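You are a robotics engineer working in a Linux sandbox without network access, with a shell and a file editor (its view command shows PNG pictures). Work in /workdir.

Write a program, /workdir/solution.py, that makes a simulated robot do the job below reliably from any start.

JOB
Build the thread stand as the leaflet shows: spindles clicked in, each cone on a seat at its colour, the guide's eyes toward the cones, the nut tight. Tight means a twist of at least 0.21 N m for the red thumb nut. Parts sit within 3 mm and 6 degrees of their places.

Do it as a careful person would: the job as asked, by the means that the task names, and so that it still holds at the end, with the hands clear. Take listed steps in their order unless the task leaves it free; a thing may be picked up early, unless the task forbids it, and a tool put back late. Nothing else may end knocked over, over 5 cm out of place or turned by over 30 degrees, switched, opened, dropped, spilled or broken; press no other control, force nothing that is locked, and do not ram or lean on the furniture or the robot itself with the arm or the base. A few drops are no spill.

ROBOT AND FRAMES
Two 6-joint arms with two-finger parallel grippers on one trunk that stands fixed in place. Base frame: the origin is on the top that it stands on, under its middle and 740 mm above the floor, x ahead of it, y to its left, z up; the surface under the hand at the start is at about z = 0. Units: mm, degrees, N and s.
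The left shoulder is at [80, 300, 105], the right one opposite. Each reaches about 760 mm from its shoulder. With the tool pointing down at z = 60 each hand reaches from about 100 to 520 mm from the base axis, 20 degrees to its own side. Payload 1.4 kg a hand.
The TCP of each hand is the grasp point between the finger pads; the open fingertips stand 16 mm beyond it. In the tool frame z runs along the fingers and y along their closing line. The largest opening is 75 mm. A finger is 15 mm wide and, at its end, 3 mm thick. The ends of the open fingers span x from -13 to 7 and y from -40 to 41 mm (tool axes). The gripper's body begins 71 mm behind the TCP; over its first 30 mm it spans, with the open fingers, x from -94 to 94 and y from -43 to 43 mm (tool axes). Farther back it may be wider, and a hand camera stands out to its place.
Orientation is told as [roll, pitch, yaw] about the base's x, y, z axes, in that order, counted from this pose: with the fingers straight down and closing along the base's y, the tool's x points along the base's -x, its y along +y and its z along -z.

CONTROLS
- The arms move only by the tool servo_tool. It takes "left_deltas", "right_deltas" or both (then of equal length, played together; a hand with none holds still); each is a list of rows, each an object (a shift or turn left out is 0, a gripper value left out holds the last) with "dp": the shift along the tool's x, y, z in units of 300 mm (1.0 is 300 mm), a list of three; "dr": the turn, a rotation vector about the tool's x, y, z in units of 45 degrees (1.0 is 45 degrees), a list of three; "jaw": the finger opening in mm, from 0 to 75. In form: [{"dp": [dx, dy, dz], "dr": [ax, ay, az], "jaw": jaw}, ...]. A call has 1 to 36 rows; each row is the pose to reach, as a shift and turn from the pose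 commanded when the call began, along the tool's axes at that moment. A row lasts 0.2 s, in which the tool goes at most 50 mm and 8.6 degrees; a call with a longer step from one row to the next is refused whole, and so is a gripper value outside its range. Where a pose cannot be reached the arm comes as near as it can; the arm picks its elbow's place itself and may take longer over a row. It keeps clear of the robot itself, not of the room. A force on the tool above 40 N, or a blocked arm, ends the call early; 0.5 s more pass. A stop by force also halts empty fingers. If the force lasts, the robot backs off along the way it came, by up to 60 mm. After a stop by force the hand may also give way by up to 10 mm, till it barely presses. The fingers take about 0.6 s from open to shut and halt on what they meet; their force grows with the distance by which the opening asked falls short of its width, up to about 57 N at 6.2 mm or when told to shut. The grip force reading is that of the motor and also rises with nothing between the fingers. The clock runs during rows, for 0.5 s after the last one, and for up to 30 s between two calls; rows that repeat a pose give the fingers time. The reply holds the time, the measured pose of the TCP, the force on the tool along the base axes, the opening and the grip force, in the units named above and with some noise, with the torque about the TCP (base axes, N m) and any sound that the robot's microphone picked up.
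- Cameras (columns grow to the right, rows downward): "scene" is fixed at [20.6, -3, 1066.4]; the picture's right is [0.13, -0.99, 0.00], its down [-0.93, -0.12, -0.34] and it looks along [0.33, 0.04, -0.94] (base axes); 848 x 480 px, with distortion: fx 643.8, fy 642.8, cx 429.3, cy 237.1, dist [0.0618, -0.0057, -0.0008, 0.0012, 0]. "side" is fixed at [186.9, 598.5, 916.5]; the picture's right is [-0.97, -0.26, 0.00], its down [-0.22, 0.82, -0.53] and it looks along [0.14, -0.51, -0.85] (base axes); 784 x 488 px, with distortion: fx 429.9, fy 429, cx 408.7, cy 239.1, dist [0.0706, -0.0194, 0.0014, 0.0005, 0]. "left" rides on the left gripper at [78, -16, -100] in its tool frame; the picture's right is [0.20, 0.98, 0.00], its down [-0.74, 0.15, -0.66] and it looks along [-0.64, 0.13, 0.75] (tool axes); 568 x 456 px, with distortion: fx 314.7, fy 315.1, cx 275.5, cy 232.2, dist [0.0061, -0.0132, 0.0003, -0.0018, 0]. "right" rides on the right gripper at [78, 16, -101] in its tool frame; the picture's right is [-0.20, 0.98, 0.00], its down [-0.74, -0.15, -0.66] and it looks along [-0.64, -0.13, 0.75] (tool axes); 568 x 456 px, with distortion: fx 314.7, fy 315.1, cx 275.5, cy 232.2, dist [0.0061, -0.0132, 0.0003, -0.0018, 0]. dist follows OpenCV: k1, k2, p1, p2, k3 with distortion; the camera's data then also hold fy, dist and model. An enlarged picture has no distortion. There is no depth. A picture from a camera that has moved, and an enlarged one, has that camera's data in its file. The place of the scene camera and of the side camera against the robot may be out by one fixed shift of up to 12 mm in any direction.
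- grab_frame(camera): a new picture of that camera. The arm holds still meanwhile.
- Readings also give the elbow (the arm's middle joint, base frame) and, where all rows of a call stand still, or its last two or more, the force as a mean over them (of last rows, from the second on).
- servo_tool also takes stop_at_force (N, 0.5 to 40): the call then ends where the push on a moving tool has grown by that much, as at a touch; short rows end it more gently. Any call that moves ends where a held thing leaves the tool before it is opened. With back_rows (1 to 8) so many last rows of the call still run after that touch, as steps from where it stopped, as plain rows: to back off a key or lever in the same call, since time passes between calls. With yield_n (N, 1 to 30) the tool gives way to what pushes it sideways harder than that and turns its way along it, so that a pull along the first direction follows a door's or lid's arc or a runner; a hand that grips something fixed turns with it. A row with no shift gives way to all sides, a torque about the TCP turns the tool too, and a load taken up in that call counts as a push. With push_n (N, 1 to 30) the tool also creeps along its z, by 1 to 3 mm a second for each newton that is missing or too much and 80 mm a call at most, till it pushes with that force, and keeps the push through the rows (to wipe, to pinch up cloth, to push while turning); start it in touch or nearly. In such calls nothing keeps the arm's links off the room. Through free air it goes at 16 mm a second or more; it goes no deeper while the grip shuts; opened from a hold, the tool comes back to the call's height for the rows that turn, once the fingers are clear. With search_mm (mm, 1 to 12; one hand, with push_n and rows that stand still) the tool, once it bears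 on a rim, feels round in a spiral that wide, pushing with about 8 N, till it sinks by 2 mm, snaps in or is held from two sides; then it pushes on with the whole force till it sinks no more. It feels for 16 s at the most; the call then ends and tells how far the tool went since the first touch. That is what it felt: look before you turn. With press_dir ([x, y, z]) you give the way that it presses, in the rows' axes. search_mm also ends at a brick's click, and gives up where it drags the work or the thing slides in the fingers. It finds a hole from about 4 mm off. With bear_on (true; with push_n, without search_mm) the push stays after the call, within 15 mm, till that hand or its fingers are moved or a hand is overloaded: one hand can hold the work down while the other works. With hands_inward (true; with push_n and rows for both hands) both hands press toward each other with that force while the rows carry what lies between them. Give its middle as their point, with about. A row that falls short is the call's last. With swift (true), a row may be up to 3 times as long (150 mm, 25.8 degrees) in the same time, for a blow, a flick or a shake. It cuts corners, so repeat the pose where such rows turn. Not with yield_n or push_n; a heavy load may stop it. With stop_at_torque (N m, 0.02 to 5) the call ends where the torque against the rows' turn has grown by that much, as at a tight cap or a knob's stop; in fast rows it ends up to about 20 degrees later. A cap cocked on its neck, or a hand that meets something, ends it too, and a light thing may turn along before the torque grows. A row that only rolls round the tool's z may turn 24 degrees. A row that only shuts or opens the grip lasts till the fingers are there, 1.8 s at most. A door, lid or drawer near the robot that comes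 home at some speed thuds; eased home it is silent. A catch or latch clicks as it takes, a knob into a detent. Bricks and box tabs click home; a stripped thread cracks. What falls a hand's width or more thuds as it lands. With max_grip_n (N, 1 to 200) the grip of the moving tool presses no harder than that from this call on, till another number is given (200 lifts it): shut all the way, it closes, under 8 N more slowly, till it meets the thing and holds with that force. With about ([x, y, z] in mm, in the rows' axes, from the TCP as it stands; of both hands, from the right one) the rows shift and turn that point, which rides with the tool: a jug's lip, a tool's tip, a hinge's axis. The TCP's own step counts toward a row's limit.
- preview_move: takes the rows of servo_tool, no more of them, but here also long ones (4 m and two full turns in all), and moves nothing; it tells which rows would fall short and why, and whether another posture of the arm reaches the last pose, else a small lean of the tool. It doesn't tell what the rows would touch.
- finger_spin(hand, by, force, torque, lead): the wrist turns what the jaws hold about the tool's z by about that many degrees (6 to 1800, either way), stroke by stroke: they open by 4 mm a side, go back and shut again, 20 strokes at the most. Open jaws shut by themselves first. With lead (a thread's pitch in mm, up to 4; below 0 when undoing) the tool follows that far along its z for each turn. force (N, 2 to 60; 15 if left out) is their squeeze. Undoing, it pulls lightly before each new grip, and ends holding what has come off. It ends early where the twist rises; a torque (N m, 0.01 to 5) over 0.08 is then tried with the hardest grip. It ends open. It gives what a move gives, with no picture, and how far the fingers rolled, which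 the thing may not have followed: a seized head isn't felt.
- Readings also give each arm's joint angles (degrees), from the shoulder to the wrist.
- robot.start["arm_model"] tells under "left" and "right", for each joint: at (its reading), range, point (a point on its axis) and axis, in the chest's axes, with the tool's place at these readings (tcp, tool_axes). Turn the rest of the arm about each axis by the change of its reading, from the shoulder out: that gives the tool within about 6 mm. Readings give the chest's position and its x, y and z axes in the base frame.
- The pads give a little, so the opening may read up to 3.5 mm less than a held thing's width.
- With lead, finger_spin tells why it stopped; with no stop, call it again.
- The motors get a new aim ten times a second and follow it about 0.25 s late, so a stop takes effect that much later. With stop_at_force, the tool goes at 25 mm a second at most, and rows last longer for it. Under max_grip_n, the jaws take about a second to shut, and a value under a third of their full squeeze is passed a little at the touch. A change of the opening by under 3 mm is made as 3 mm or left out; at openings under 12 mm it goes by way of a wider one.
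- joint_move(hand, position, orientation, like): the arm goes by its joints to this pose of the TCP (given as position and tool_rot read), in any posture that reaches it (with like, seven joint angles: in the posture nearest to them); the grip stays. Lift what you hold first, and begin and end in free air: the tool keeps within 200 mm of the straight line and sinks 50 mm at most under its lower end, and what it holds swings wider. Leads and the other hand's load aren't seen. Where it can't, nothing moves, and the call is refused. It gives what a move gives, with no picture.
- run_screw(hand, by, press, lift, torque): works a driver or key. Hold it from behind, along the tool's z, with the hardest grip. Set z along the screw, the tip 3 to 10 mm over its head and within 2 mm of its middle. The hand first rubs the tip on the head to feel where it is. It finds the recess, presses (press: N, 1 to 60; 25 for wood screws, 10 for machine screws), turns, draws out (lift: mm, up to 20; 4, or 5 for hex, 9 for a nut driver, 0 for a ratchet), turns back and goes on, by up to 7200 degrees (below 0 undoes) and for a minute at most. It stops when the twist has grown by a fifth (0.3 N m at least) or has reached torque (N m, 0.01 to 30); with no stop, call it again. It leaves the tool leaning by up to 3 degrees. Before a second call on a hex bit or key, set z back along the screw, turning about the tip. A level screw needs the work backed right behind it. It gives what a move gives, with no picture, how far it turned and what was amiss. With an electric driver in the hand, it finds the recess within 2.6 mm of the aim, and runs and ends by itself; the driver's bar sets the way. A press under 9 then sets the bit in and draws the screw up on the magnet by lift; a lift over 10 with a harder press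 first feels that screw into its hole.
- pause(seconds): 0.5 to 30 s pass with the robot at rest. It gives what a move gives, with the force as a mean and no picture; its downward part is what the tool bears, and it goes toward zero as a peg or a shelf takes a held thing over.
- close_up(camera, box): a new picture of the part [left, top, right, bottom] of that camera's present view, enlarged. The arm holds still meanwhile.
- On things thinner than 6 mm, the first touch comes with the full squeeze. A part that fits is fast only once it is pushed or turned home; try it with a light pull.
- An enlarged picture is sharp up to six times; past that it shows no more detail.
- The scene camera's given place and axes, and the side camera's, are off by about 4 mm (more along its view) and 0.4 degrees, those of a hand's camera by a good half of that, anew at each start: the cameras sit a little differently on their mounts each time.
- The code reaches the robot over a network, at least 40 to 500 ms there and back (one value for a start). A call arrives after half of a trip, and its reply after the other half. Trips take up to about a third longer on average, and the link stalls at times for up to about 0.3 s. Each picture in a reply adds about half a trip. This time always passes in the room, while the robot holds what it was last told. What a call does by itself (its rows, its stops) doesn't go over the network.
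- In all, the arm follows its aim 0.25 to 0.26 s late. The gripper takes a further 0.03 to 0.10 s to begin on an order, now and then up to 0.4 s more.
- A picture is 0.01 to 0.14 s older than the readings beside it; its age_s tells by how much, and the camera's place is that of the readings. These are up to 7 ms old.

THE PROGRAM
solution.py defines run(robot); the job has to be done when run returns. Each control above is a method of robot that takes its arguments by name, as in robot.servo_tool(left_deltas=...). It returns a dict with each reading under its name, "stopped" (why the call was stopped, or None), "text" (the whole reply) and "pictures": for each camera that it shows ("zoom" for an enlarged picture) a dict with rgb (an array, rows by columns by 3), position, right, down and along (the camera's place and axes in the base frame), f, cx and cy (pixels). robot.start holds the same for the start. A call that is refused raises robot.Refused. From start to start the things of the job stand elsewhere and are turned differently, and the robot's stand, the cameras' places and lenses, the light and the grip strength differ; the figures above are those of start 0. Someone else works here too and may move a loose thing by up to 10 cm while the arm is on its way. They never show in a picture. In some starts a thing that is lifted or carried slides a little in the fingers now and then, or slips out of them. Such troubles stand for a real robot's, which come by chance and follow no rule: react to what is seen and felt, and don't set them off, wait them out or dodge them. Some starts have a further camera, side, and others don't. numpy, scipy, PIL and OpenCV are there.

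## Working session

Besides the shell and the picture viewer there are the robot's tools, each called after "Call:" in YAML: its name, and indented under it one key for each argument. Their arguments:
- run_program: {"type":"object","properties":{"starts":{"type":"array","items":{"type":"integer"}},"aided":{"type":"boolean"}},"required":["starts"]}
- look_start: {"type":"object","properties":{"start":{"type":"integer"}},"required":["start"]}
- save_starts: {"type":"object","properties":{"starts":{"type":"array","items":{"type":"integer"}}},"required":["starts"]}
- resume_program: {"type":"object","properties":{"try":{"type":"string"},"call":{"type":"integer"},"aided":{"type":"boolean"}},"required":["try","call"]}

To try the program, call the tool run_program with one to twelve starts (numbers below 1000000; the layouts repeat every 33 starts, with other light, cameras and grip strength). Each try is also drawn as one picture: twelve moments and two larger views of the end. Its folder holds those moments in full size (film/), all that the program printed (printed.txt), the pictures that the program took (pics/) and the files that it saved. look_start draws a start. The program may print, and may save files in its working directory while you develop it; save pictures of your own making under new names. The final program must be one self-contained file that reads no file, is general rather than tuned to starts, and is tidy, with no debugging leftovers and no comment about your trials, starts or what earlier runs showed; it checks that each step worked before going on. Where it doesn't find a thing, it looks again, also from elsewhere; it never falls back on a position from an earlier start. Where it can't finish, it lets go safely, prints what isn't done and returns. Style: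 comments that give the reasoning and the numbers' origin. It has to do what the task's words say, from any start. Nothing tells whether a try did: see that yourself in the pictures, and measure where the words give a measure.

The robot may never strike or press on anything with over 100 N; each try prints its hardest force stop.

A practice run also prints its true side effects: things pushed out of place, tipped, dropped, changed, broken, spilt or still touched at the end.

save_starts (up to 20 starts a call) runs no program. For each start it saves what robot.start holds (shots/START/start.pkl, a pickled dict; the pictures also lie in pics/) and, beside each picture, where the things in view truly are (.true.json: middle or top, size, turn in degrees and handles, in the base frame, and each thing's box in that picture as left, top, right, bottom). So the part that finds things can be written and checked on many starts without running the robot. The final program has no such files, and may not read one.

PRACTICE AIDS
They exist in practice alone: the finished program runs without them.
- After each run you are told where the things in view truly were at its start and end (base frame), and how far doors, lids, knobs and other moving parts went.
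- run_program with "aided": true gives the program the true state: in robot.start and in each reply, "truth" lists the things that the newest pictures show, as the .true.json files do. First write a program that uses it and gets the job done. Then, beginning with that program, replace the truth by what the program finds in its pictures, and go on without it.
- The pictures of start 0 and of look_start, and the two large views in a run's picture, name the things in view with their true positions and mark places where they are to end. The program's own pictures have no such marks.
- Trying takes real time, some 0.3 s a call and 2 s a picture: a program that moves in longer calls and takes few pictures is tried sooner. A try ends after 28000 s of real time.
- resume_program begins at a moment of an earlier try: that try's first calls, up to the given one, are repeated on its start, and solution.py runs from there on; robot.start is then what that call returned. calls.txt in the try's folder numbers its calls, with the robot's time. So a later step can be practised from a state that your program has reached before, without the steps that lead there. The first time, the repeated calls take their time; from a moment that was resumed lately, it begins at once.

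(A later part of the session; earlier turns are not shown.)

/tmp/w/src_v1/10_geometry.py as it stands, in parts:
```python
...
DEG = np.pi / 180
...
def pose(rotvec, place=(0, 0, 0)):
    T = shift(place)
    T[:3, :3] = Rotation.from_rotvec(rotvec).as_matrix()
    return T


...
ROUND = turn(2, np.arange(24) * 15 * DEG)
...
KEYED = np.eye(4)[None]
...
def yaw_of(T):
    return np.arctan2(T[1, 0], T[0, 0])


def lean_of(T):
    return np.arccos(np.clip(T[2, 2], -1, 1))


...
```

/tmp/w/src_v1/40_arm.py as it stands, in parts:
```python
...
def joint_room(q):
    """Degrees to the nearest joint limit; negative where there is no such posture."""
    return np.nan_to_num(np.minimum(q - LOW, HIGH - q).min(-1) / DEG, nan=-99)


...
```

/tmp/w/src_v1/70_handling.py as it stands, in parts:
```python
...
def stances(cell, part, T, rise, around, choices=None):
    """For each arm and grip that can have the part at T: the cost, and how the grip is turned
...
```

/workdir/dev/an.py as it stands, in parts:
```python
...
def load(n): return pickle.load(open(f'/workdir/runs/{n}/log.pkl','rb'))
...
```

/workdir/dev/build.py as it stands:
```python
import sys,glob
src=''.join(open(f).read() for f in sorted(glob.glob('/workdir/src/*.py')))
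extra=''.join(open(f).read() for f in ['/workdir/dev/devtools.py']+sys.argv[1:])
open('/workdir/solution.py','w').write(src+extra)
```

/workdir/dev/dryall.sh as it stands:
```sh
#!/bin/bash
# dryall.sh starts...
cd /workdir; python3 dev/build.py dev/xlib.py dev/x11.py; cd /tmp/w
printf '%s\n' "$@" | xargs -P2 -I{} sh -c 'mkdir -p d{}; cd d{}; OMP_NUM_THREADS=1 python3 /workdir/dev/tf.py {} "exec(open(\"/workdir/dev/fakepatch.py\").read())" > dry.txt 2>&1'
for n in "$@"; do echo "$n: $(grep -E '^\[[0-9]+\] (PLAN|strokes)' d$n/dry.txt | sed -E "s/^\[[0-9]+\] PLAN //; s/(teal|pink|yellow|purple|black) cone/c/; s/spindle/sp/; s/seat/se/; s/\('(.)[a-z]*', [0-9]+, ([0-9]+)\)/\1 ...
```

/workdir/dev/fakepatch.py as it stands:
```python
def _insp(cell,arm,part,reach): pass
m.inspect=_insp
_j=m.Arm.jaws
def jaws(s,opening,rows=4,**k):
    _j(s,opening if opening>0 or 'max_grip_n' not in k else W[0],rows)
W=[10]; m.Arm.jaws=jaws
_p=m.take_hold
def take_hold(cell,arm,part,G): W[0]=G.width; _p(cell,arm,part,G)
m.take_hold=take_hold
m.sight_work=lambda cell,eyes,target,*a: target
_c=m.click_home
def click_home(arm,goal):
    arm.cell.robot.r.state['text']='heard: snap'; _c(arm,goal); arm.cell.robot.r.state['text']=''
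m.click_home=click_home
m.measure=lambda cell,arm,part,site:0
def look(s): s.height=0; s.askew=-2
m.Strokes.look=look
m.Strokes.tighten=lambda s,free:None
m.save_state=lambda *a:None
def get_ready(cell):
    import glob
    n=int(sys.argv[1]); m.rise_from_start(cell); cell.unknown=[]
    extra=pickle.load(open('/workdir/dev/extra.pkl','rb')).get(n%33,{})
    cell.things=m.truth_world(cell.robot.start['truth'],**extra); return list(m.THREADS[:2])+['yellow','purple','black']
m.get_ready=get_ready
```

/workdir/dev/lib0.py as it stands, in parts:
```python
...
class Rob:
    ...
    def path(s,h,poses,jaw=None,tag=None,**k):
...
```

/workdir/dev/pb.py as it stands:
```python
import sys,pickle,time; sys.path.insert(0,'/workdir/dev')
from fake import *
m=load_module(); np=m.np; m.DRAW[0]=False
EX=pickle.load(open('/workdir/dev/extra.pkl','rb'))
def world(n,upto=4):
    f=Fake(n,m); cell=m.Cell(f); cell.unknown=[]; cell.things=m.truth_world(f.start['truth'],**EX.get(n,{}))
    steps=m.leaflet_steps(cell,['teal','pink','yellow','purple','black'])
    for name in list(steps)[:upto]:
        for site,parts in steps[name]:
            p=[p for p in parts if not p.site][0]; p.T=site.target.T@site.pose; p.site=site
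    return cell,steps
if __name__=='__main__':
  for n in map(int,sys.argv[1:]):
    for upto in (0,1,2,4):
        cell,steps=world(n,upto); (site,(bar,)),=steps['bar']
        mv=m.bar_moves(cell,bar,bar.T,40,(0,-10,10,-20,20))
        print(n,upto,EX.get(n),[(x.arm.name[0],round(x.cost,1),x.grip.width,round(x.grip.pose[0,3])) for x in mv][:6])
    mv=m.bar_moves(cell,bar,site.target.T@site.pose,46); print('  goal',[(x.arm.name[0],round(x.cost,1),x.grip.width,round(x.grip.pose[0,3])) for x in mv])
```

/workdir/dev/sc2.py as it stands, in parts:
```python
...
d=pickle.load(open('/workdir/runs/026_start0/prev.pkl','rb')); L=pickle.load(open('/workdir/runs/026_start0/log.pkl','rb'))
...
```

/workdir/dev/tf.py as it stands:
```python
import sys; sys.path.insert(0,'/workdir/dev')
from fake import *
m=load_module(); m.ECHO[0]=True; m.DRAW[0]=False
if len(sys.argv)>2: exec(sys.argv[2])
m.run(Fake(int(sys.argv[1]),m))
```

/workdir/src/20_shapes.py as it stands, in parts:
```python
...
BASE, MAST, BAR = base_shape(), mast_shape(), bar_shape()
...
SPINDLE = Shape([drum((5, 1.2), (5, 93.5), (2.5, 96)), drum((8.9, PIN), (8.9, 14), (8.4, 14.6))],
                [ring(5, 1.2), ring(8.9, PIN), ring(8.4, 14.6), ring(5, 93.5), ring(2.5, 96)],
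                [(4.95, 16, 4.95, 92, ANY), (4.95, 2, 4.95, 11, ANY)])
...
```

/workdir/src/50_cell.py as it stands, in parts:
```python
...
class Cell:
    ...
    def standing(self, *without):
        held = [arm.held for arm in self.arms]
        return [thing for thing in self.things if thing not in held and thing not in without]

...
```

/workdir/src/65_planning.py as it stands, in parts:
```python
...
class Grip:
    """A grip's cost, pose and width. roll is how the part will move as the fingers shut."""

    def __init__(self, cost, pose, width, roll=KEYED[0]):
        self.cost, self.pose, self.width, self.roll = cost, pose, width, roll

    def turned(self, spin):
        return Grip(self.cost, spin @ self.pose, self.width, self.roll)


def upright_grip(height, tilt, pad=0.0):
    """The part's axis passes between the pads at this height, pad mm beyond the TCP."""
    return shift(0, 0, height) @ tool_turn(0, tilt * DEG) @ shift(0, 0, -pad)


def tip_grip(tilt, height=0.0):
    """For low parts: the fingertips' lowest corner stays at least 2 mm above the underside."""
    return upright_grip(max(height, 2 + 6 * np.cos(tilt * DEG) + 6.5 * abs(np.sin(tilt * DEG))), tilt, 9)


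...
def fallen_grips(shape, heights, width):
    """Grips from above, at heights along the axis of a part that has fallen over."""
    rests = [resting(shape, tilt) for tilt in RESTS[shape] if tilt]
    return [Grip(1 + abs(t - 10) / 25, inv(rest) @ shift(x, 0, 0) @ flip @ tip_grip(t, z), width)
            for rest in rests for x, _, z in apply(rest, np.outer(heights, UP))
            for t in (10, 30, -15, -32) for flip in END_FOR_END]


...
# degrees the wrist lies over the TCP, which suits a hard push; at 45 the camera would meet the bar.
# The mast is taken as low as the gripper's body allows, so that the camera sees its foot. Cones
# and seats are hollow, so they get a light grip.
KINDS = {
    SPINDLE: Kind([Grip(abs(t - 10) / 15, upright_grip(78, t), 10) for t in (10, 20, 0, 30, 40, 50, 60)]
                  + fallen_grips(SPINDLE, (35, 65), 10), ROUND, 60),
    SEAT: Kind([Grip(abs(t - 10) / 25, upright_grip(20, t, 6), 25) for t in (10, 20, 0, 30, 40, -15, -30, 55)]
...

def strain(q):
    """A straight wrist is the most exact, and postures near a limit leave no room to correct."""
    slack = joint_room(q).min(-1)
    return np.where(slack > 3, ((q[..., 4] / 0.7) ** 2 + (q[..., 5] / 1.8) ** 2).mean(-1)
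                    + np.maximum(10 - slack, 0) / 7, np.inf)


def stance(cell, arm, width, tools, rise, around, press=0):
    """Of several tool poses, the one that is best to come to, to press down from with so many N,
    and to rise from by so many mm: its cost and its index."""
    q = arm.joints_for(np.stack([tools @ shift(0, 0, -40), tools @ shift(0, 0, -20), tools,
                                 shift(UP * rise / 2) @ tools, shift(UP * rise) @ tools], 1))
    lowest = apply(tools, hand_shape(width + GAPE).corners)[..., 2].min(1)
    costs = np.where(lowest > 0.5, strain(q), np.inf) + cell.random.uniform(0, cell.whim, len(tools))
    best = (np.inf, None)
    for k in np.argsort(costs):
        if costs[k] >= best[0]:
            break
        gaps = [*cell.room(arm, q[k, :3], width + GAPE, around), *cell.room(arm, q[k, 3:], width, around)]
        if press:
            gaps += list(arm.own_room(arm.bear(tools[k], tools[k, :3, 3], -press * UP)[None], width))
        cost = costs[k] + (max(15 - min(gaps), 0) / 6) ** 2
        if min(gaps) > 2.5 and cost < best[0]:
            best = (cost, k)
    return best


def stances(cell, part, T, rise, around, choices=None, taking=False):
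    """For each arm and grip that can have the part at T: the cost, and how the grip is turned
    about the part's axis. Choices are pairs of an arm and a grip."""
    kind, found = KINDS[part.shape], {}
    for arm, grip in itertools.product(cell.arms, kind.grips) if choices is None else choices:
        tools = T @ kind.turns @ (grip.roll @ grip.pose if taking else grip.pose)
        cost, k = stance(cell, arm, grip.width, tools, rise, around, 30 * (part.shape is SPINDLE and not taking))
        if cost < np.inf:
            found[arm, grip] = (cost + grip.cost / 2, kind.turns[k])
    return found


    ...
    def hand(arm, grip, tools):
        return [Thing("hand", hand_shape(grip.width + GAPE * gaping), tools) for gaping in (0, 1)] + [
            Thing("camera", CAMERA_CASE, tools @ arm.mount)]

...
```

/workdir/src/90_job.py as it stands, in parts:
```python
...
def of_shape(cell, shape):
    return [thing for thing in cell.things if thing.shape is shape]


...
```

```bash
cd /workdir; cat dev/fake.py; python3 - <<'E'
import re
p='src/65_planning.py'; s=open(p).read()
s=s.replace('''    """A grip's cost, pose and width. roll is how the part will move as the fingers shut."""

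    def __init__(self, cost, pose, width, roll=KEYED[0]):
        self.cost, self.pose, self.width, self.roll = cost, pose, width, roll
''','''    """A grip's cost, pose and width. roll is how the part will move as the fingers shut, and
    fallen tells a grip that is meant for a part that has fallen over."""

    def __init__(self, cost, pose, width, roll=KEYED[0], fallen=False):
        self.cost, self.pose, self.width, self.roll, self.fallen = cost, pose, width, roll, fallen
''')
s=s.replace("@ flip @ tip_grip(t, z), width)\n","@ flip @ tip_grip(t, z), width, fallen=True)\n")
s=s.replace('''    for arm, grip in itertools.product(cell.arms, kind.grips) if choices is None else choices:
''','''    if choices is None:
        fallen = lean_of(T) > 45 * DEG and part.shape is not BAR
        choices = itertools.product(cell.arms, [grip for grip in kind.grips if grip.fallen == fallen])
    for arm, grip in choices:
''')
open(p,'w').write(s)
E
dev/dryall.sh 2 3 8 9
```

```text
"""A kinematic stand-in for the robot, to catch slips of the pen before a real run; and a replay of logged runs."""
import sys,pickle,json,glob,os,numpy as np,cv2,importlib.util
from scipy.spatial.transform import Rotation as Ro
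def load_module(path='/workdir/solution.py'):
    sp=importlib.util.spec_from_file_location('sol',path); m=importlib.util.module_from_spec(sp); sys.modules['sol']=m; sp.loader.exec_module(m); return m
class Refused(Exception): pass
class End(BaseException): pass
class Replay:
    Refused=Refused
    def __init__(s,run,strict=True):
        s.dir=f'/workdir/runs/{run}'; d=pickle.load(open(s.dir+'/log.pkl','rb')); s.start=d['start']; s.log=d['log']; s.i=0; s.stop=None
        fs=sorted((f for f in glob.glob(s.dir+'/pics/*.png') if '/000_' not in f),key=lambda f:int(os.path.basename(f).split('_')[0])); s.files=dict(zip([e['n'] for e in s.log if e.get('reply',{}).get('pictures')],fs))
    def __getattr__(s,name):
        def f(**k):
            if s.i>=len(s.log): raise End('log over')
            e=s.log[s.i]
            if s.stop and e.get('n',0)>=s.stop: raise End('stop')
            s.i+=1
            if e['name']!=name: raise End(f'diverged at {s.i}: {name} vs {e["name"]}')
            if 'refused' in e: raise Refused(e['refused'])
            return s.reply(e)
        return f
    def reply(s,e):
        r=dict(e['reply']); r['pictures']={}
        for c,p in e['reply']['pictures'].items():
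            r['pictures'][c]=dict(p,rgb=cv2.imread(s.files[e['n']])[...,::-1].copy())
        return r
class Fake:
    Refused=Refused
    def __init__(s,n,m):
        s.start=pickle.load(open(f'/workdir/shots/{n}/start.pkl','rb')); s.m=m; T={}
        for f in glob.glob(f'/workdir/shots/{n}/pics/*.true.json'):
            for t in json.load(open(f))['things']: T[(t['name'],tuple(t['centre']))]=t
        s.start['truth']=list(T.values()); s.state={k:v for k,v in s.start.items() if k not in('pictures',)}; s.state['text']=''; s.state['pictures']={}
    def get(s,h): return s.m.pose(Ro.from_euler('xyz',s.state[h+'_tool_rot'],degrees=True).as_rotvec(),s.state[h+'_position'])@s.m.TOOL_DOWN
    def put(s,h,T):
        q=np.degrees(s.m.solve_joints(s.m.shift(*s.start['arm_model'][h]['point'][0][:2],0),T)); q[[0,4,5]]*=1 if h=='right' else -1
        s.state[h+'_joint angles']=[q[0],q[1],0,q[2],q[3],q[4]+90,q[5]]; s.state[h+'_position']=T[:3,3].tolist(); s.state[h+'_tool_rot']=Ro.from_matrix((T@s.m.TOOL_DOWN)[:3,:3]).as_euler('xyz',degrees=True).tolist()
    def joint_move(s,hand,position,orientation,**k):
        s.state[hand+'_position']=position; s.state[hand+'_tool_rot']=orientation; s.put(hand,s.get(hand)); return dict(s.state)
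    def servo_tool(s,**k):
        for h in('left','right'):
            if h+'_deltas' in k:
                T0=s.get(h); prev=np.eye(4)
                for r in k[h+'_deltas']:
                    T=s.m.pose(np.array(r['dr'])*np.pi/4,np.array(r['dp'])*300); w=s.m.twist_between(prev,T); prev=T
                    if np.linalg.norm(w[3:])>50 or np.degrees(np.linalg.norm(w[:3]))>8.6: raise Refused(f'long row {np.linalg.norm(w[3:])} {np.degrees(np.linalg.norm(w[:3]))}')
                    if 'jaw' in r: s.state[h+'_gripper_width']=r['jaw']
                s.put(h,T0@T); s.state['clock']+=0.2*len(k[h+'_deltas'])+.5
        return dict(s.state)
    def pause(s,**k): return dict(s.state)
    def grab_frame(s,camera): return dict(s.state,pictures={camera:s.start['pictures'][camera]})
    def close_up(s,camera,box): return dict(text='',pictures={'zoom':s.start['pictures'][camera]})
2: sp 1.5 r30|sp 0.8 r20|sp 5.2 r50|sp 0.7 r10|sp 0.6 r10|se 2.6 r30|se 3.1 l40|se 1.8 r10|se 1.8 r10|se 1.9 r10|c 0.3 r35|c 1.1 r55|c 0.0 r25|c 0.0 r25|c 0.0 l25|mast 0.9 r30|bar 2.2 l35|nut 2.1 r32|strokes r 342.5 432.5| undone [] fitted 18 calls 496 clock 860 real 35 cpu 34 
3: sp 0.9 r10|sp 1.2 r20|sp 5.6 r50|sp 1.1 r20|sp 0.7 r20|se 2.0 r10|se 2.1 r10|se 1.7 r10|se 1.7 r10|se 1.9 r10|c 3.3 r55|c 0.5 r25|c 0.3 r25|c 0.3 l35|c 0.0 l25|relay mast 9.8 inf  None|mast 9.8 r40, l100, r20|bar 3.3 r25|bar 6.1 r25, l90|nut 2.7 r32|strokes r 20.0 105.0| Trouble with the bar: the right hand cannot bring the bar there undone [] fitted 18 calls 561 clock 986 real 46 cpu 45 
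8: sp 0.8 r10|sp 0.8 r20|sp 6.6 r50|sp 1.4 r20|relay sp inf inf  None|relay sp inf inf  None|relay sp inf inf  None|relay sp inf inf  None|relay sp inf inf  None|relay sp inf inf  None| Trouble with the spindle: no grip takes the spindle to its place undone ['spindles', 'seats', 'cones', 'mast', 'bar', 'nut'] fitted 4 calls 134 clock 226 real 33 cpu 33 
9: sp 0.8 r10|sp 0.9 r20|sp 4.8 r50|sp 0.8 r20|sp 0.7 r20|se 1.7 r10|se 1.7 r10|se 1.7 r10|se 1.8 r10|relay se 17.4 8.6 'right'  330. -480.|se 2.0 r10|c 0.1 r25|c 0.1 r25|c 0.1 r25|c 0.0 r25|c 0.0 r25|mast 1.9 r40|relay bar 13.2 10.2 'left' 180.   0.|bar 3.9 r41|nut 4.0 r26|strokes r 45.0 135.0| undone [] fitted 18 calls 539 clock 915 real 67 cpu 66 
```

```bash
cd /workdir; cat > /tmp/w/a1.py <<'E'
import sys; sys.argv=sys.argv[:1]+sys.argv[1:]; sys.path.insert(0,'/workdir/dev')
from pb import *
DEG=m.DEG
def tl(g): return round(np.degrees(np.arccos(-g.pose[2,2])))
for n in map(int,sys.argv[1:]):
    cell,steps=world(n,0); base=cell.things[0]; print('layout',n,base.T[:2,3].round(),round(m.yaw_of(base.T)/DEG))
    sp=m.of_shape(cell,m.SPINDLE)
    for site,_ in steps['spindles']:
        goal=base.T@site.pose; st=m.stances(cell,sp[0],goal,26.5,cell.standing(sp[0]))
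        print('  hole',goal[:2,3].round(),sorted([(round(c,1),a.name[0]+str(tl(g))) for (a,g),(c,_) in st.items()])[:9])
    for p in sp:
        st=m.stances(cell,p,p.T,30,cell.standing(p),taking=True)
        print('  part',p.T[:2,3].round(),sorted([(round(c,1),a.name[0]+str(tl(g))) for (a,g),(c,_) in st.items()])[:9])
E
python3 /tmp/w/a1.py 8 2 2>&1 | sed 's/np.float64//g'
```

```text
layout 8 [ 309. -226.] 178
  hole [ 454. -209.] [((0.0), 'r10'), ((0.3), 'r20'), ((0.7), 'r30'), ((1.0), 'r40'), ((1.3), 'l50'), ((1.3), 'r50'), ((1.7), 'l60'), ((1.8), 'r0'), ((1.9), 'r60')]
  hole [ 382. -207.] [((0.0), 'r10'), ((0.3), 'r20'), ((0.7), 'r0'), ((0.7), 'r30'), ((1.0), 'l40'), ((1.0), 'r40'), ((1.3), 'l50'), ((1.7), 'l60'), ((2.2), 'r50')]
  hole [ 310. -204.] [((0.0), 'r10'), ((0.3), 'r0'), ((0.4), 'r20'), ((1.0), 'l40'), ((1.1), 'r30'), ((1.3), 'l50'), ((1.7), 'l60'), ((2.2), 'r40'), ((3.2), 'r50')]
  hole [ 238. -202.] [((0.3), 'r10'), ((0.5), 'r0'), ((0.7), 'l30'), ((0.9), 'r20'), ((1.0), 'l40'), ((1.4), 'l50'), ((1.7), 'l60'), ((1.7), 'r30'), ((2.6), 'r40')]
  hole [ 166. -199.] [((0.3), 'l20'), ((0.7), 'l30'), ((1.0), 'l40'), ((1.3), 'l50'), ((1.7), 'l60')]
  part [ 485. -405.] [((0.5), 'r20'), ((0.8), 'r10'), ((0.8), 'r30'), ((1.1), 'r40'), ((1.4), 'r50'), ((1.7), 'r60')]
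  part [ 485. -447.] [((0.9), 'r20'), ((1.0), 'r30'), ((1.4), 'r40'), ((1.5), 'r10'), ((1.7), 'r50'), ((2.0), 'r60')]
  part [ 485. -489.] [((0.9), 'r20'), ((1.1), 'r30'), ((1.5), 'r40'), ((1.8), 'r50'), ((2.2), 'r60')]
  part [ 485. -531.] [((0.9), 'r20'), ((1.1), 'r30'), ((1.6), 'r40'), ((2.0), 'r50'), ((2.4), 'r60')]
  part [ 485. -573.] []
layout 2 [375. -68.] 12
  hole [ 239. -119.] [((0.0), 'r10'), ((0.3), 'l20'), ((0.3), 'r0'), ((0.5), 'r20'), ((0.7), 'l30'), ((1.0), 'l40'), ((1.3), 'l50'), ((1.3), 'r30'), ((1.7), 'l60')]
  hole [ 309. -104.] [((0.0), 'r10'), ((0.3), 'l20'), ((0.3), 'r20'), ((0.4), 'r0'), ((0.7), 'l30'), ((0.7), 'r30'), ((1.0), 'l40'), ((1.3), 'l50'), ((1.4), 'r40')]
  hole [380. -90.] [((0.0), 'r10'), ((0.3), 'l20'), ((0.3), 'r20'), ((0.7), 'l30'), ((0.7), 'r30'), ((1.0), 'l40'), ((1.0), 'r40'), ((1.3), 'l50'), ((1.4), 'r0')]
  hole [450. -75.] [((0.3), 'r20'), ((0.7), 'l30'), ((0.7), 'r30'), ((0.8), 'r10'), ((1.0), 'l40'), ((1.0), 'r40'), ((1.3), 'l50'), ((1.3), 'r50'), ((1.7), 'l60')]
  hole [520. -60.] [((0.7), 'r30'), ((1.0), 'l40'), ((1.0), 'r40'), ((1.3), 'l50'), ((1.3), 'r50'), ((1.7), 'l60'), ((1.7), 'r60')]
  part [ 485. -305.] [((0.5), 'r10'), ((0.6), 'r20'), ((0.9), 'r30'), ((1.2), 'r40'), ((1.5), 'r50'), ((1.7), 'r60')]
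  part [ 485. -347.] [((0.6), 'r10'), ((0.8), 'r20'), ((0.9), 'r30'), ((1.2), 'r40'), ((1.5), 'r50'), ((1.7), 'r60')]
  part [ 485. -389.] [((0.8), 'r10'), ((0.8), 'r20'), ((1.0), 'r30'), ((1.3), 'r40'), ((1.6), 'r50'), ((1.8), 'r60')]
  part [ 485. -431.] [((0.8), 'r20'), ((1.0), 'r30'), ((1.3), 'r10'), ((1.4), 'r40'), ((1.7), 'r50'), ((2.0), 'r60')]
  part [ 485. -473.] []
```

```bash
cd /workdir; python3 - <<'E'
p='src/65_planning.py'; s=open(p).read()
s=s.replace('''def strain(q):
    """A straight wrist is the most exact, and postures near a limit leave no room to correct."""
    slack = joint_room(q).min(-1)
    return np.where(slack > 3,''','''def strain(q, least=3):
    """A straight wrist is the most exact, and postures near a limit leave no room to correct."""
    slack = joint_room(q).min(-1)
    return np.where(slack > least,''')
s=s.replace("costs = np.where(lowest > 0.5, strain(q), np.inf)","# A grip that has been made is a little off the planned one, so it gets some grace.\n    costs = np.where(lowest > 0.5, strain(q, 1 if arm.held else 3), np.inf)")
s=s.replace('''                  + fallen_grips(SPINDLE, (35, 65), 10), ROUND, 60),''','''                  + [Grip(5, upright_grip(38, t), 10) for t in (35, 50, 65)]
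                  + fallen_grips(SPINDLE, (35, 65), 10), ROUND, 60),''')
s=s.replace('''# The mast is taken as low as the gripper's body allows, so that the camera sees its foot. Cones
# and seats are hollow, so they get a light grip.''','''# A low grip on a spindle leaves its top to the other hand. The mast is taken as low as the
# gripper's body allows, so that the camera sees its foot. Cones and seats are hollow, so they get
# a light grip.''')
open(p,'w').write(s)
E
nohup dev/dryall.sh 8 3 0 1 4 6 7 10 11 12 13 14 15 16 17 18 19 20 21 22 23 24 25 26 27 28 29 30 31 32 > /tmp/w/all.txt 2>&1 &
sleep 570; cat /tmp/w/all.txt
```

```text
(no output)
```

```bash
sleep 200; cat /tmp/w/all.txt; ls -la /tmp/w/d*/dry.txt | tail -40; ps aux | grep tf.py | head
```

```text
-rw-r--r-- 1 agent agent  9921 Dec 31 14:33 /tmp/w/d0/dry.txt
-rw-r--r-- 1 agent agent  9454 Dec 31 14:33 /tmp/w/d1/dry.txt
-rw-r--r-- 1 agent agent  8686 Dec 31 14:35 /tmp/w/d10/dry.txt
-rw-r--r-- 1 agent agent  9631 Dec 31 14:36 /tmp/w/d11/dry.txt
-rw-r--r-- 1 agent agent  8699 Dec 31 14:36 /tmp/w/d12/dry.txt
-rw-r--r-- 1 agent agent  9512 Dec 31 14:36 /tmp/w/d13/dry.txt
-rw-r--r-- 1 agent agent  9592 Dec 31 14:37 /tmp/w/d14/dry.txt
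-rw-r--r-- 1 agent agent  9921 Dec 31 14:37 /tmp/w/d15/dry.txt
-rw-r--r-- 1 agent agent 14340 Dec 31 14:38 /tmp/w/d16/dry.txt
-rw-r--r-- 1 agent agent  8699 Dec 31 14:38 /tmp/w/d17/dry.txt
-rw-r--r-- 1 agent agent  9843 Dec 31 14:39 /tmp/w/d18/dry.txt
-rw-r--r-- 1 agent agent  9497 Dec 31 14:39 /tmp/w/d19/dry.txt
-rw-r--r-- 1 agent agent  9550 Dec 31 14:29 /tmp/w/d2/dry.txt
-rw-r--r-- 1 agent agent  9483 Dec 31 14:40 /tmp/w/d20/dry.txt
-rw-r--r-- 1 agent agent  8602 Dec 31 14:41 /tmp/w/d21/dry.txt
-rw-r--r-- 1 agent agent  9864 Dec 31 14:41 /tmp/w/d22/dry.txt
-rw-r--r-- 1 agent agent 10005 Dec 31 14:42 /tmp/w/d23/dry.txt
-rw-r--r-- 1 agent agent  8687 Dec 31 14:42 /tmp/w/d24/dry.txt
-rw-r--r-- 1 agent agent  9585 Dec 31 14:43 /tmp/w/d25/dry.txt
-rw-r--r-- 1 agent agent  9480 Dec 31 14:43 /tmp/w/d26/dry.txt
-rw-r--r-- 1 agent agent 11901 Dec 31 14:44 /tmp/w/d27/dry.txt
-rw-r--r-- 1 agent agent  9364 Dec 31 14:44 /tmp/w/d28/dry.txt
-rw-r--r-- 1 agent agent     0 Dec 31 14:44 /tmp/w/d29/dry.txt
-rw-r--r-- 1 agent agent 10219 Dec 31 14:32 /tmp/w/d3/dry.txt
-rw-r--r-- 1 agent agent     0 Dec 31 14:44 /tmp/w/d30/dry.txt
-rw-r--r-- 1 agent agent  9926 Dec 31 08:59 /tmp/w/d31/dry.txt
-rw-r--r-- 1 agent agent  9737 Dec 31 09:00 /tmp/w/d32/dry.txt
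-rw-r--r-- 1 agent agent  9941 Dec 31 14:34 /tmp/w/d4/dry.txt
-rw-r--r-- 1 agent agent  8684 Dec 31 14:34 /tmp/w/d6/dry.txt
-rw-r--r-- 1 agent agent 11170 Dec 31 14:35 /tmp/w/d7/dry.txt
-rw-r--r-- 1 agent agent  6148 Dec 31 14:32 /tmp/w/d8/dry.txt
-rw-r--r-- 1 agent agent  9934 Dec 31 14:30 /tmp/w/d9/dry.txt
agent     8130  0.0  0.0   3660  2416 ?        S    14:31   0:00 xargs -P2 -I{} sh -c mkdir -p d{}; cd d{}; OMP_NUM_THREADS=1 python3 /workdir/dev/tf.py {} "exec(open(\"/workdir/dev/fakepatch.py\").read())" > dry.txt 2>&1
agent     8321  0.0  0.1   5260  4208 ?        S    14:44   0:00 sh -c mkdir -p d29; cd d29; OMP_NUM_THREADS=1 python3 /workdir/dev/tf.py 29 "exec(open(\"/workdir/dev/fakepatch.py\").read())" > dry.txt 2>&1
agent     8324  0.0  0.1   5260  4168 ?        S    14:44   0:00 sh -c mkdir -p d30; cd d30; OMP_NUM_THREADS=1 python3 /workdir/dev/tf.py 30 "exec(open(\"/workdir/dev/fakepatch.py\").read())" > dry.txt 2>&1
agent     8331  0.0  0.0   4320  2656 ?        S    14:45   0:00 grep tf.py
```

```bash
sleep 90; cat /tmp/w/all.txt | sed -E 's/\|(sp|se|c) [0-2]\.[0-9] [lr][0-9]+//g; s/undone \[\] fitted 18/OK/; s/real.*//'
```

```text
8: sp 0.8 r10|sp 6.6 r50|relay sp inf inf  None|relay sp inf inf  None|relay sp inf inf  None|relay sp inf inf  None|relay sp inf inf  None|relay sp inf inf  None| Trouble with the spindle: no grip takes the spindle to its place undone ['spindles', 'seats', 'cones', 'mast', 'bar', 'nut'] fitted 4 calls 134 clock 225 
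3: sp 0.9 r10|sp 5.6 r50|c 3.3 r55|relay mast 10.2 inf  None|mast 10.2 r40, l100, r20|relay bar 13.6 5.2 'right' 330. 120.|bar 2.9 l41|nut 2.9 r43|strokes r 320.0 405.0| OK calls 563 clock 990 
0: stage nut inf 2.1  300. -540.|sp 5.1 r60|mast 1.0 r30|bar 4.3 l41|nut 1.7 r32|strokes r 327.5 417.5| OK calls 496 clock 864 
1: sp 0.6 r10|sp 5.1 r50|se 3.3 r30|mast 0.1 r20|bar 2.3 l25|nut 1.5 l26|strokes l 292.5 382.5| OK calls 486 clock 845 
4: sp 0.4 r10|sp 5.3 r50|mast 1.0 r30|relay bar 14.7 7.7 'left' 180.  60.|bar 3.8 r41|nut 3.2 r32|strokes r 35.0 125.0| OK calls 521 clock 912 
6: sp 0.5 r10|sp 5.2 r50|relay se inf inf  None|relay se inf inf  None|relay se inf inf  None|relay se inf inf  None|relay se inf inf  None|relay se inf inf  None| Trouble with the seat: no grip takes the seat to its place undone ['seats', 'cones', 'mast', 'bar', 'nut'] fitted 9 calls 260 clock 434 
7: stage nut inf 2.3 240. -30.|sp 5.0 r50|se 4.7 r15|mast 0.9 r30|relay bar inf inf  None|bar 12.2 l25, r90|bar 7.1 r90|nut 2.1 r32|strokes r 307.5 397.5| Trouble with the bar: no grip takes the bar to its place Trouble with the bar: no free way for the left arm OK calls 548 clock 934 
10: sp 0.8 r20|sp 5.7 r60|relay se inf inf  None|relay se inf inf  None|relay se inf inf  None|relay se inf inf  None|relay se inf inf  None|relay se inf inf  None| Trouble with the seat: no grip takes the seat to its place undone ['seats', 'cones', 'mast', 'bar', 'nut'] fitted 9 calls 258 clock 433 
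11: sp 0.8 r10|sp 4.8 r50|mast 1.6 r40|bar 8.1 l10, r90|nut 5.5 r26|strokes r 240.0 330.0| OK calls 530 clock 909 
12: sp 0.5 r10|sp 5.7 r50|relay se inf inf  None|relay se inf inf  None|relay se inf inf  None|relay se inf inf  None|relay se inf inf  None|relay se inf inf  None| Trouble with the seat: no grip takes the seat to its place undone ['seats', 'cones', 'mast', 'bar', 'nut'] fitted 9 calls 268 clock 452 
13: sp 0.4 r10|sp 5.2 r50|se 8.8 r15|c 3.2 l45|mast 0.7 r30|bar 2.9 l35|nut 1.9 l43|strokes l 270.0 360.0| OK calls 510 clock 884 
14: sp 0.8 r10|sp 4.8 r50|se 3.0 l40|mast 1.6 r40|bar 10.2 l10, r90|nut 6.3 r32|strokes r 47.5 137.5| OK calls 525 clock 924 
15: stage nut inf 2.1  360. -480.|sp 5.2 r50|se 3.0 l40|mast 0.9 r30|bar 10.6 l10, r90|nut 1.9 r32|strokes r 300.0 390.0| OK calls 549 clock 947 
16: sp 0.4 r10|sp 5.2 r50|se 3.0 l40|se 3.6 r40|relay c inf 0.2 'left' 300. 180.|mast 0.9 r30|bar 9.2 l15, r90|bar 3.0 r90|bar 4.4 r90|bar 6.3 r90|bar 6.3 r90|bar 6.9 r90| Trouble with the bar: no free way for the left arm Trouble with the bar: no free way for the right arm undone ['bar', 'nut'] fitted 16 calls 489 clock 844 
17: sp 0.8 r10|sp 4.8 r50|relay se inf inf  None|relay se inf inf  None|relay se inf inf  None|relay se inf inf  None|relay se inf inf  None|relay se inf inf  None| Trouble with the seat: no grip takes the seat to its place undone ['seats', 'cones', 'mast', 'bar', 'nut'] fitted 9 calls 263 clock 443 
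18: sp 0.9 r20|sp 7.5 r50|se 3.3 l40|mast 0.3 r20|relay bar 14.8 5.9 'left' 360. 210.|bar 2.6 r35|nut 1.9 r26|strokes r 15.0 105.0| OK calls 529 clock 914 
19: sp 0.4 r10|sp 5.2 r50|se 3.3 r40|mast 0.8 r30|bar 10.7 l10, r90|nut 4.5 r38|strokes r 47.5 137.5| OK calls 535 clock 918 
20: sp 0.5 r10|sp 6.5 r50|mast 1.1 r30|bar 3.6 l41|nut 2.5 r32|strokes r 5.0 95.0| OK calls 499 clock 869 
21: sp 5.9 r0|se 3.1 r40|se 3.7 l40|relay se inf inf  None|relay se inf inf  None|relay se inf inf  None|relay se inf inf  None|relay se inf inf  None|relay se inf inf  None| Trouble with the seat: no grip takes the seat to its place undone ['seats', 'cones', 'mast', 'bar', 'nut'] fitted 9 calls 269 clock 462 
22: sp 1.2 r10|sp 5.6 r50|se 4.0 r40|relay mast 10.4 inf  None|mast 10.4 r40, l100, r20|bar 10.4 r41, l90|nut 3.4 r32|strokes r 10.0 85.0| OK calls 548 clock 949 
23: sp 0.5 r10|sp 5.6 r50|se 4.1 r15|mast 0.5 r20|relay bar 14.2 4.3 'left' 180.  60.|bar 3.1 r41|nut 5.1 r26|strokes r 52.5 142.5| OK calls 523 clock 910 
24: sp 0.9 r10|sp 6.1 r50|relay se inf inf  None|relay se inf inf  None|relay se inf inf  None|relay se inf inf  None|relay se inf inf  None|relay se inf inf  None| Trouble with the seat: no grip takes the seat to its place undone ['seats', 'cones', 'mast', 'bar', 'nut'] fitted 9 calls 261 clock 445 
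25: sp 0.6 r10|sp 5.0 r60|se 3.3 r30|mast 0.9 r30|bar 3.3 l35|nut 2.7 r32|strokes r 355.0 445.0| OK calls 507 clock 860 
26: sp 0.6 r10|sp 7.1 r50|mast 0.3 r20|bar 5.8 l35|nut 1.6 r26|strokes r 327.5 417.5| OK calls 510 clock 898 
27: stage nut inf 2.0 150. -60.|sp 5.1 r50|relay c inf inf  None|relay c inf inf  None|relay c inf inf  None|relay c inf inf  None|relay c inf inf  None|relay c inf inf  None| Trouble with the teal cone: no grip takes the teal cone to its place undone ['cones', 'mast', 'bar', 'nut'] fitted 14 calls 398 clock 684 
28: sp 0.8 r10|sp 6.2 r50|se 4.0 r15|mast 2.7 r40|bar 7.1 r35|nut 2.0 r32|strokes r 337.5 427.5| OK calls 526 clock 901 
29: sp 0.8 r20|sp 5.7 r60|relay se 14.0 3.3 'left' 150. -30.|relay c inf 1.1 'left' 150. -30.|mast 0.0 r20|bar 7.0 l10, r90|nut 1.1 l26|strokes l 290.0 380.0| OK calls 543 clock 958 
30: sp 0.8 r20|sp 6.1 r60|relay se inf inf  None|relay se inf inf  None|relay se inf inf  None|relay se inf inf  None|relay se inf inf  None|relay se inf inf  None| Trouble with the seat: no grip takes the seat to its place undone ['seats', 'cones', 'mast', 'bar', 'nut'] fitted 9 calls 264 clock 451 
31: sp 0.4 r10|sp 6.4 r50|se 3.3 l40|c 3.2 r55|mast 1.0 r30|bar 12.5 l10, r155, l90|nut 2.0 r32|strokes r 315.0 405.0| OK calls 551 clock 956 
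32: sp 0.6 r10|sp 5.1 r50|mast 0.2 r20|bar 11.1 l15, r90|nut 4.1 r43|strokes r 55.0 145.0| OK calls 525 clock 934 
```

```bash
cd /workdir; cat > /tmp/w/a2.py <<'E'
import sys; sys.path.insert(0,'/workdir/dev')
from pb import *
DEG=m.DEG
def tl(g): return round(np.degrees(np.arccos(-g.pose[2,2])))
def show(st): return ' '.join(f'{n}:{c}' for c,n in sorted([(round(float(c),1),a.name[0]+str(tl(g))) for (a,g),(c,_) in st.items()])[:7])
for n in map(int,sys.argv[2:]):
    k={'seats':1,'cones':2}[sys.argv[1]]
    cell,steps=world(n,k); base=cell.things[0]; print('layout',n,base.T[:2,3].round(),round(m.yaw_of(base.T)/DEG))
    for site,parts in steps[sys.argv[1]]:
        goal=base.T@site.pose; st=m.stances(cell,parts[0],goal,site.depth+15,cell.standing(parts[0]))
        if min([c for c,_ in st.values()],default=9)>2.5 or len({a for a,g in st})<2: print('  hole',goal[:2,3].round(),show(st))
    for p in m.of_shape(cell,parts[0].shape):
        st=m.stances(cell,p,p.T,30,cell.standing(p),taking=True)
        if min([c for c,_ in st.values()],default=9)>2.5 or len({a for a,g in st})<2: print('  part',p.name,p.T[:2,3].round(),show(st))
E
python3 /tmp/w/a2.py seats 6 10 12 17 21 24 30; python3 /tmp/w/a2.py cones 27
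```

```text
layout 6 [348. -80.] -95
  part seat [ 189. -339.] 
  part seat [ 281. -384.] r10:0.0 r0:0.2 r20:0.4 r15:0.5 r30:1.0 r40:1.7 r30:2.1
  part seat [ 150. -502.] r10:0.1 r0:0.2 r15:0.5 r20:0.5 r30:1.0 r30:1.1 r40:1.8
  part seat [ 397. -331.] r10:0.0 r0:0.2 r20:0.2 r30:0.4 r40:0.6 r15:0.9 r30:1.8
  part seat [ 281. -492.] r10:0.0 r0:0.2 r20:0.2 r30:0.4 r15:0.6 r40:1.1 r30:1.4
layout 10 [246. 100.] 4
  part seat [ 141. -366.] 
  part seat [ 409. -236.] r10:0.0 r0:0.2 r20:0.2 r30:0.4 r40:0.8 r15:0.9 r30:1.8
layout 12 [ 317. -219.] -90
  hole [ 295. -291.] r10:1.7 r0:2.2 r20:2.3 r30:3.1 r15:5.0 r40:6.7
  hole [ 295. -363.] r10:1.8 r20:2.1 r0:2.2 r30:2.8 r15:3.1 r40:3.5 r30:3.6
  part seat [ 229. -498.] r10:0.0 r0:0.2 r20:0.2 r15:0.5 r30:0.7 r40:1.6 r30:1.9
  part seat [  49. -434.] 
  part seat [ 167. -616.] r10:0.0 r0:0.2 r20:0.2 r30:0.4 r40:0.6 r15:0.7 r30:1.5
  part seat [ 368. -465.] r10:0.0 r0:0.2 r20:0.2 r30:0.4 r40:0.6 r15:0.9 r30:1.6
  part seat [ 293. -648.] r10:0.0 r20:0.2 r0:0.4 r30:0.4 r40:0.8 r15:1.1 r30:2.0
layout 17 [ 362. -212.] -90
  hole [ 340. -284.] r10:1.7 r20:2.0 r30:2.2 r0:2.4 r55:3.2 r40:3.9 r15:5.0
  hole [ 340. -356.] r10:1.8 r20:2.0 r30:2.2 r0:2.4 r40:2.8 r15:3.2 r55:3.9
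  part seat [ 151. -400.] 
  part seat [ 138. -523.] r10:0.0 r0:0.2 r20:0.4 r15:0.5 r30:0.9 r30:1.2 r40:1.6
  part seat [ 126. -638.] r10:0.0 r0:0.2 r20:0.2 r30:0.4 r40:0.6 r15:0.8 r30:1.5
  part seat [ 319. -482.] r10:0.0 r0:0.2 r20:0.2 r30:0.4 r40:0.6 r15:0.7 r30:1.8
  part seat [ 303. -617.] r10:0.0 r0:0.2 r20:0.2 r30:0.4 r40:0.6 r15:1.0 r30:1.8
layout 21 [218. -24.] -53
  part seat [ 169. -293.] l40:0.6
  part seat [ 166. -386.] 
  part seat [ 244. -552.] r10:0.0 r0:0.2 r20:0.2 r30:0.4 r40:0.6 r15:0.7 r30:1.5
  part seat [ 369. -457.] r40:0.7 r0:1.3 r15:1.5 r30:1.8 r10:4.9 r20:4.9 r30:5.6
layout 24 [ 283. -204.] -85
  hole [ 267. -278.] r10:1.9 r0:2.2 r20:2.4 r30:3.2 r15:5.2 r40:7.4
  hole [ 274. -349.] r10:1.8 r0:2.2 r20:2.3 r30:2.8 r15:3.2 r30:3.7 r40:4.0
  part seat [ 284. -453.] r10:0.0 r0:0.2 r20:0.2 r15:0.6 r30:0.7 r30:1.4 r40:1.6
  part seat [ 141. -389.] 
  part seat [ 192. -661.] r10:0.0 r0:0.2 r20:0.2 r30:0.4 r40:0.6 r15:1.0 r30:1.7
  part seat [ 381. -440.] r10:0.0 r0:0.2 r20:0.2 r30:0.4 r40:0.6 r15:0.9 r30:4.2
  part seat [ 391. -558.] r10:0.2 r20:0.2 r0:0.4 r30:0.4 r40:0.7 r15:1.2 r30:1.8
layout 30 [258.  32.] -15
  part seat [ 182. -241.] l30:0.4 l40:0.6
  part seat [ 155. -349.] 
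  part seat [ 379. -303.] r20:0.2 r10:0.3 r0:0.4 r30:0.4 r40:0.6 r15:0.8 r30:1.5
layout 27 [344.  21.] -87
  part teal cone [136. 397.] 
  part pink cone [445. 313.] l25:0.0 l15:0.2 l35:0.2 l45:0.4 l0:1.3 l15:1.8 l55:2.7
  part yellow cone [151. 209.] r25:0.0 r35:0.2 r45:0.4 r55:0.6
  part purple cone [364. 372.] l25:0.0 l15:0.2 l35:0.2 l45:0.3 l0:0.4 l15:1.3 l55:1.6
```

```bash
cd /workdir; ls -t dev | head -12; cat dev/x12.py 2>/dev/null; ls runs/026_start0; ls -t /tmp/w/*.py | head
```

```text
dryall.sh
fakepatch.py
pb.py
sc3.py
sc2.py
x12.py
sc.py
m1.png
extra.pkl
x11.py
xlib.py
f3.py
def body(robot):
    cell = CELL[0] = Cell(robot); DRAW[0] = False
    rise_from_start(cell); out = []; rng = np.random.default_rng(1)
    for k in range(260):
        arm = cell.arms[k % 2]
        while True:
            goal = np.r_[arm.aim[0] / DEG, rng.uniform((-85, 110, -85, -70, -115), (90, 174, 85, 70, 115))] * DEG
            F = links(arm.foot, goal); p = F[-1][:3, 3]; w = (inv(F[0]) @ F[4])[0, 3]
            if p[2] > -10 and w > 25 and np.linalg.norm(p[:2] - arm.foot[:2, 3]) < 260 and p[2] < 330: break
        qs = arm.aim + (goal - arm.aim) * np.r_[np.linspace(0, 0.5, 9)[1:], np.linspace(0.5, 1, 29)[1:]][:, None]
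        rows = [{"dp": (T[:3, 3] / 300).tolist(), "dr": (Rotation.from_matrix(T[:3, :3]).as_rotvec() / (45 * DEG)).tolist()}
                for T in inv(links(arm.foot, arm.aim)[-1]) @ links(arm.foot, qs)[-1]]
        try: text = robot.r.preview_move(**{arm.name + "_deltas": rows})['text']
        except robot.Refused as e: text = 'REFUSED ' + str(e)
        out.append((arm.name, qs, text))
    pickle.dump(out, open('prev.pkl', 'wb'))
def run(robot): dev_run(robot, body)
calls.txt
film
film.png
log.pkl
notes.txt
pics
prev.pkl
printed.txt
solution.py
/tmp/w/a2.py
/tmp/w/a1.py
/tmp/w/q.py
/tmp/w/sol_5304.py
/tmp/w/b.py
/tmp/w/sol_5164.py
/tmp/w/sol_5143.py
/tmp/w/sol_5123.py
/tmp/w/sol_5105.py
/tmp/w/sol_5100.py
```

```bash
cd /workdir; cat dev/sc.py dev/sc2.py dev/sc3.py; python3 - <<'E'
import pickle,collections,re
o=pickle.load(open('/workdir/runs/026_start0/prev.pkl','rb'))
c=collections.Counter(re.sub(r'[-\d.]+','N',t)[:260] for _,_,t in o)
for k,v in c.most_common(8): print(v,k)
print(o[0][2][:900])
E
```

```text
import sys,pickle,glob; sys.path.insert(0,'/workdir/dev')
from fake import *
m=load_module(); np=m.np
for f in sorted(glob.glob('/workdir/runs/*/log.pkl')):
    try: L=pickle.load(open(f,'rb'))
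    except Exception: continue
    if not isinstance(L,dict) or 'log' not in L or 'arm_model' not in L['start']: continue
    n=0
    for e in L['log']:
        r=e.get('reply')
        if r and "robot's body" in r['text'] and n<2:
            n+=1
            name='right' if 'right hand out' in r['text'] else 'left'
            class R: start=L['start']
            cell=m.Cell(R); cell.reply=r; arm=cell.arms[name=='right']; arm.q=m.solve_joints(arm.foot,arm.read_pose())
            b=arm.body(arm.q[None],10); s=arm.body(arm.q,10); m.FAR=200
            print(f.split('/')[3],e['n'],name,(arm.q/m.DEG).round(0),r[name+'_position'],arm.foot[:2,3])
            print('   ',{t.name+str(i):[round(float(m.clearance([t],[o])[0])) for o in (s[-1],s[-2],cell.fixtures[1])] for i,t in enumerate(b[:5])})
import sys,pickle,re; sys.path.insert(0,'/workdir/dev')
from fake import *
m=load_module(); np=m.np; m.FAR=200
d=pickle.load(open('/workdir/runs/026_start0/prev.pkl','rb')); L=pickle.load(open('/workdir/runs/026_start0/log.pkl','rb'))
class R: start=L['start']
cell=m.Cell(R); bad=[]; good=[]
for n,qs,t in d:
    k=re.search(r"row (\d+): the arm would meet",t)
    if k: k=int(k.group(1))-1; bad.append((n,qs[k])); good+=[(n,q) for q in qs[max(k-3,0):k]]
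    elif 'every' in t: good+=[(n,q) for q in qs[-3:]]
    else: print(t[:200])
def feat(n,q):
    arm=cell.arms[n=='right']; arm.errors=arm.errors*0
    b=arm.body(q[None],75); s=arm.body(q,75)
    return [float(m.clearance([t],[o])[0]) for t in b[:4] for o in (s[-1],s[-2])]
B=np.array([feat(*x) for x in bad]); G=np.array([feat(*x) for x in good])
print('cols hand-l0 hand-l1 cam-l0 cam-l1 br-l0 br-l1 wrist-l0 wrist-l1')
for x,f in zip(bad,B): print(np.degrees(x[1]).round()[1:],f.round())
print('good min',G.min(0).round()); pickle.dump((bad,good),open('/tmp/w/sc.pkl','wb'))
import sys,pickle,re; sys.path.insert(0,'/workdir/dev')
from fake import *
from scipy.optimize import least_squares
m=load_module(); np=m.np
L=pickle.load(open('/workdir/runs/026_start0/log.pkl','rb'))
class R: start=L['start']
cell=m.Cell(R); bad,good=pickle.load(open('/tmp/w/sc.pkl','rb'))
allq=bad+good; y=np.r_[np.ones(len(bad)),-np.ones(len(good))]
Q=np.array([q for n,q in allq]); side=np.array([1 if n=='right' else -1 for n,q in allq])
F=m.links(np.eye(4),Q); tool=F[-1]
def seg(p,a,b):
    d=b-a; t=np.clip(((p-a)*d).sum(-1)/(d*d).sum(-1),0,1); return np.linalg.norm(p-a-t[...,None]*d,axis=-1)
def g(x,det=False):
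    S=x[:24].reshape(6,4); out=[]
    for s in S:
        loc=np.c_[np.full(len(Q),s[0]),s[1]*side,np.full(len(Q),s[2]),np.ones(len(Q))]
        p=np.einsum('nij,nj->ni',tool,loc)[:,:3]
        o=np.zeros((len(Q),3))
        out.append(seg(p,o+(0,0,-50),o+(0,0,x[24]))-s[3]-x[25])
        sh=F[1][:,:3,3]; el=F[2][:,:3,3]; off=F[1][:,:3,0]*x[27]
        out.append(seg(p,sh+off,el+off)-s[3]-x[26])
    return np.array(out) if det else np.min(out,0)
x0=np.array([78,16,-110,30, -70,0,-85,35, -10,0,-85,35, 0,0,0,25, -44,0,-130,35,-44,0,-190,35, 100,60,45,0.])
f=lambda x:np.r_[np.maximum(y*g(x)+1,0),0.08*(x-x0)]
r=least_squares(f,x0,loss='soft_l1',f_scale=3); x=r.x; print(x[:24].reshape(6,4).round(),x[24:].round())
G=g(x); print('bad',np.sort(G[y>0])[-12:].round(),'good',np.sort(G[y<0])[:12].round()); print(np.bincount(g(x,1).argmin(0)[y>0],minlength=12))
Q=np.radians([[45,-48,161,9,1,2]]); side=np.array([1]); F=m.links(np.eye(4),Q); tool=F[-1]; print(g(x,1).round().T)
122 every row is in reach
6 right hand would fall short: row N, N, N, N, N, N, N, N, N, N, N, N, N, N, N, N, N (row N: the arm would meet the robot's body; short by N mm and N degrees; no clear posture reaches the last pose from here)
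6 left hand would fall short: row N, N, N, N, N, N, N, N, N, N, N, N, N, N, N, N (row N: the arm would meet the robot's body; short by N mm and N degrees; no clear posture reaches the last pose from here)
6 left hand would fall short: row N, N, N, N, N, N, N, N, N, N (row N: the arm would meet the robot's body; short by N mm and N degrees; no clear posture reaches the last pose from here)
5 right hand would fall short: row N, N, N, N, N, N, N, N, N, N, N, N, N, N, N, N, N, N, N, N, N (row N: the arm would meet the robot's body; short by N mm and N degrees; no clear posture reaches the last pose from here)
5 left hand would fall short: row N, N, N, N, N, N, N, N, N, N, N, N, N, N (row N: the arm would meet the robot's body; short by N mm and N degrees; no clear posture reaches the last pose from here)
4 right hand would fall short: row N, N, N, N, N, N, N, N, N, N, N, N, N, N, N, N, N, N, N, N, N, N (row N: the arm would meet the robot's body; short by N mm and N degrees; no clear posture reaches the last pose from here)
4 right hand would fall short: row N, N, N, N, N, N, N, N, N (row N: the arm would meet the robot's body; short by N mm and N degrees; no clear posture reaches the last pose from here)
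every row is in reach
```

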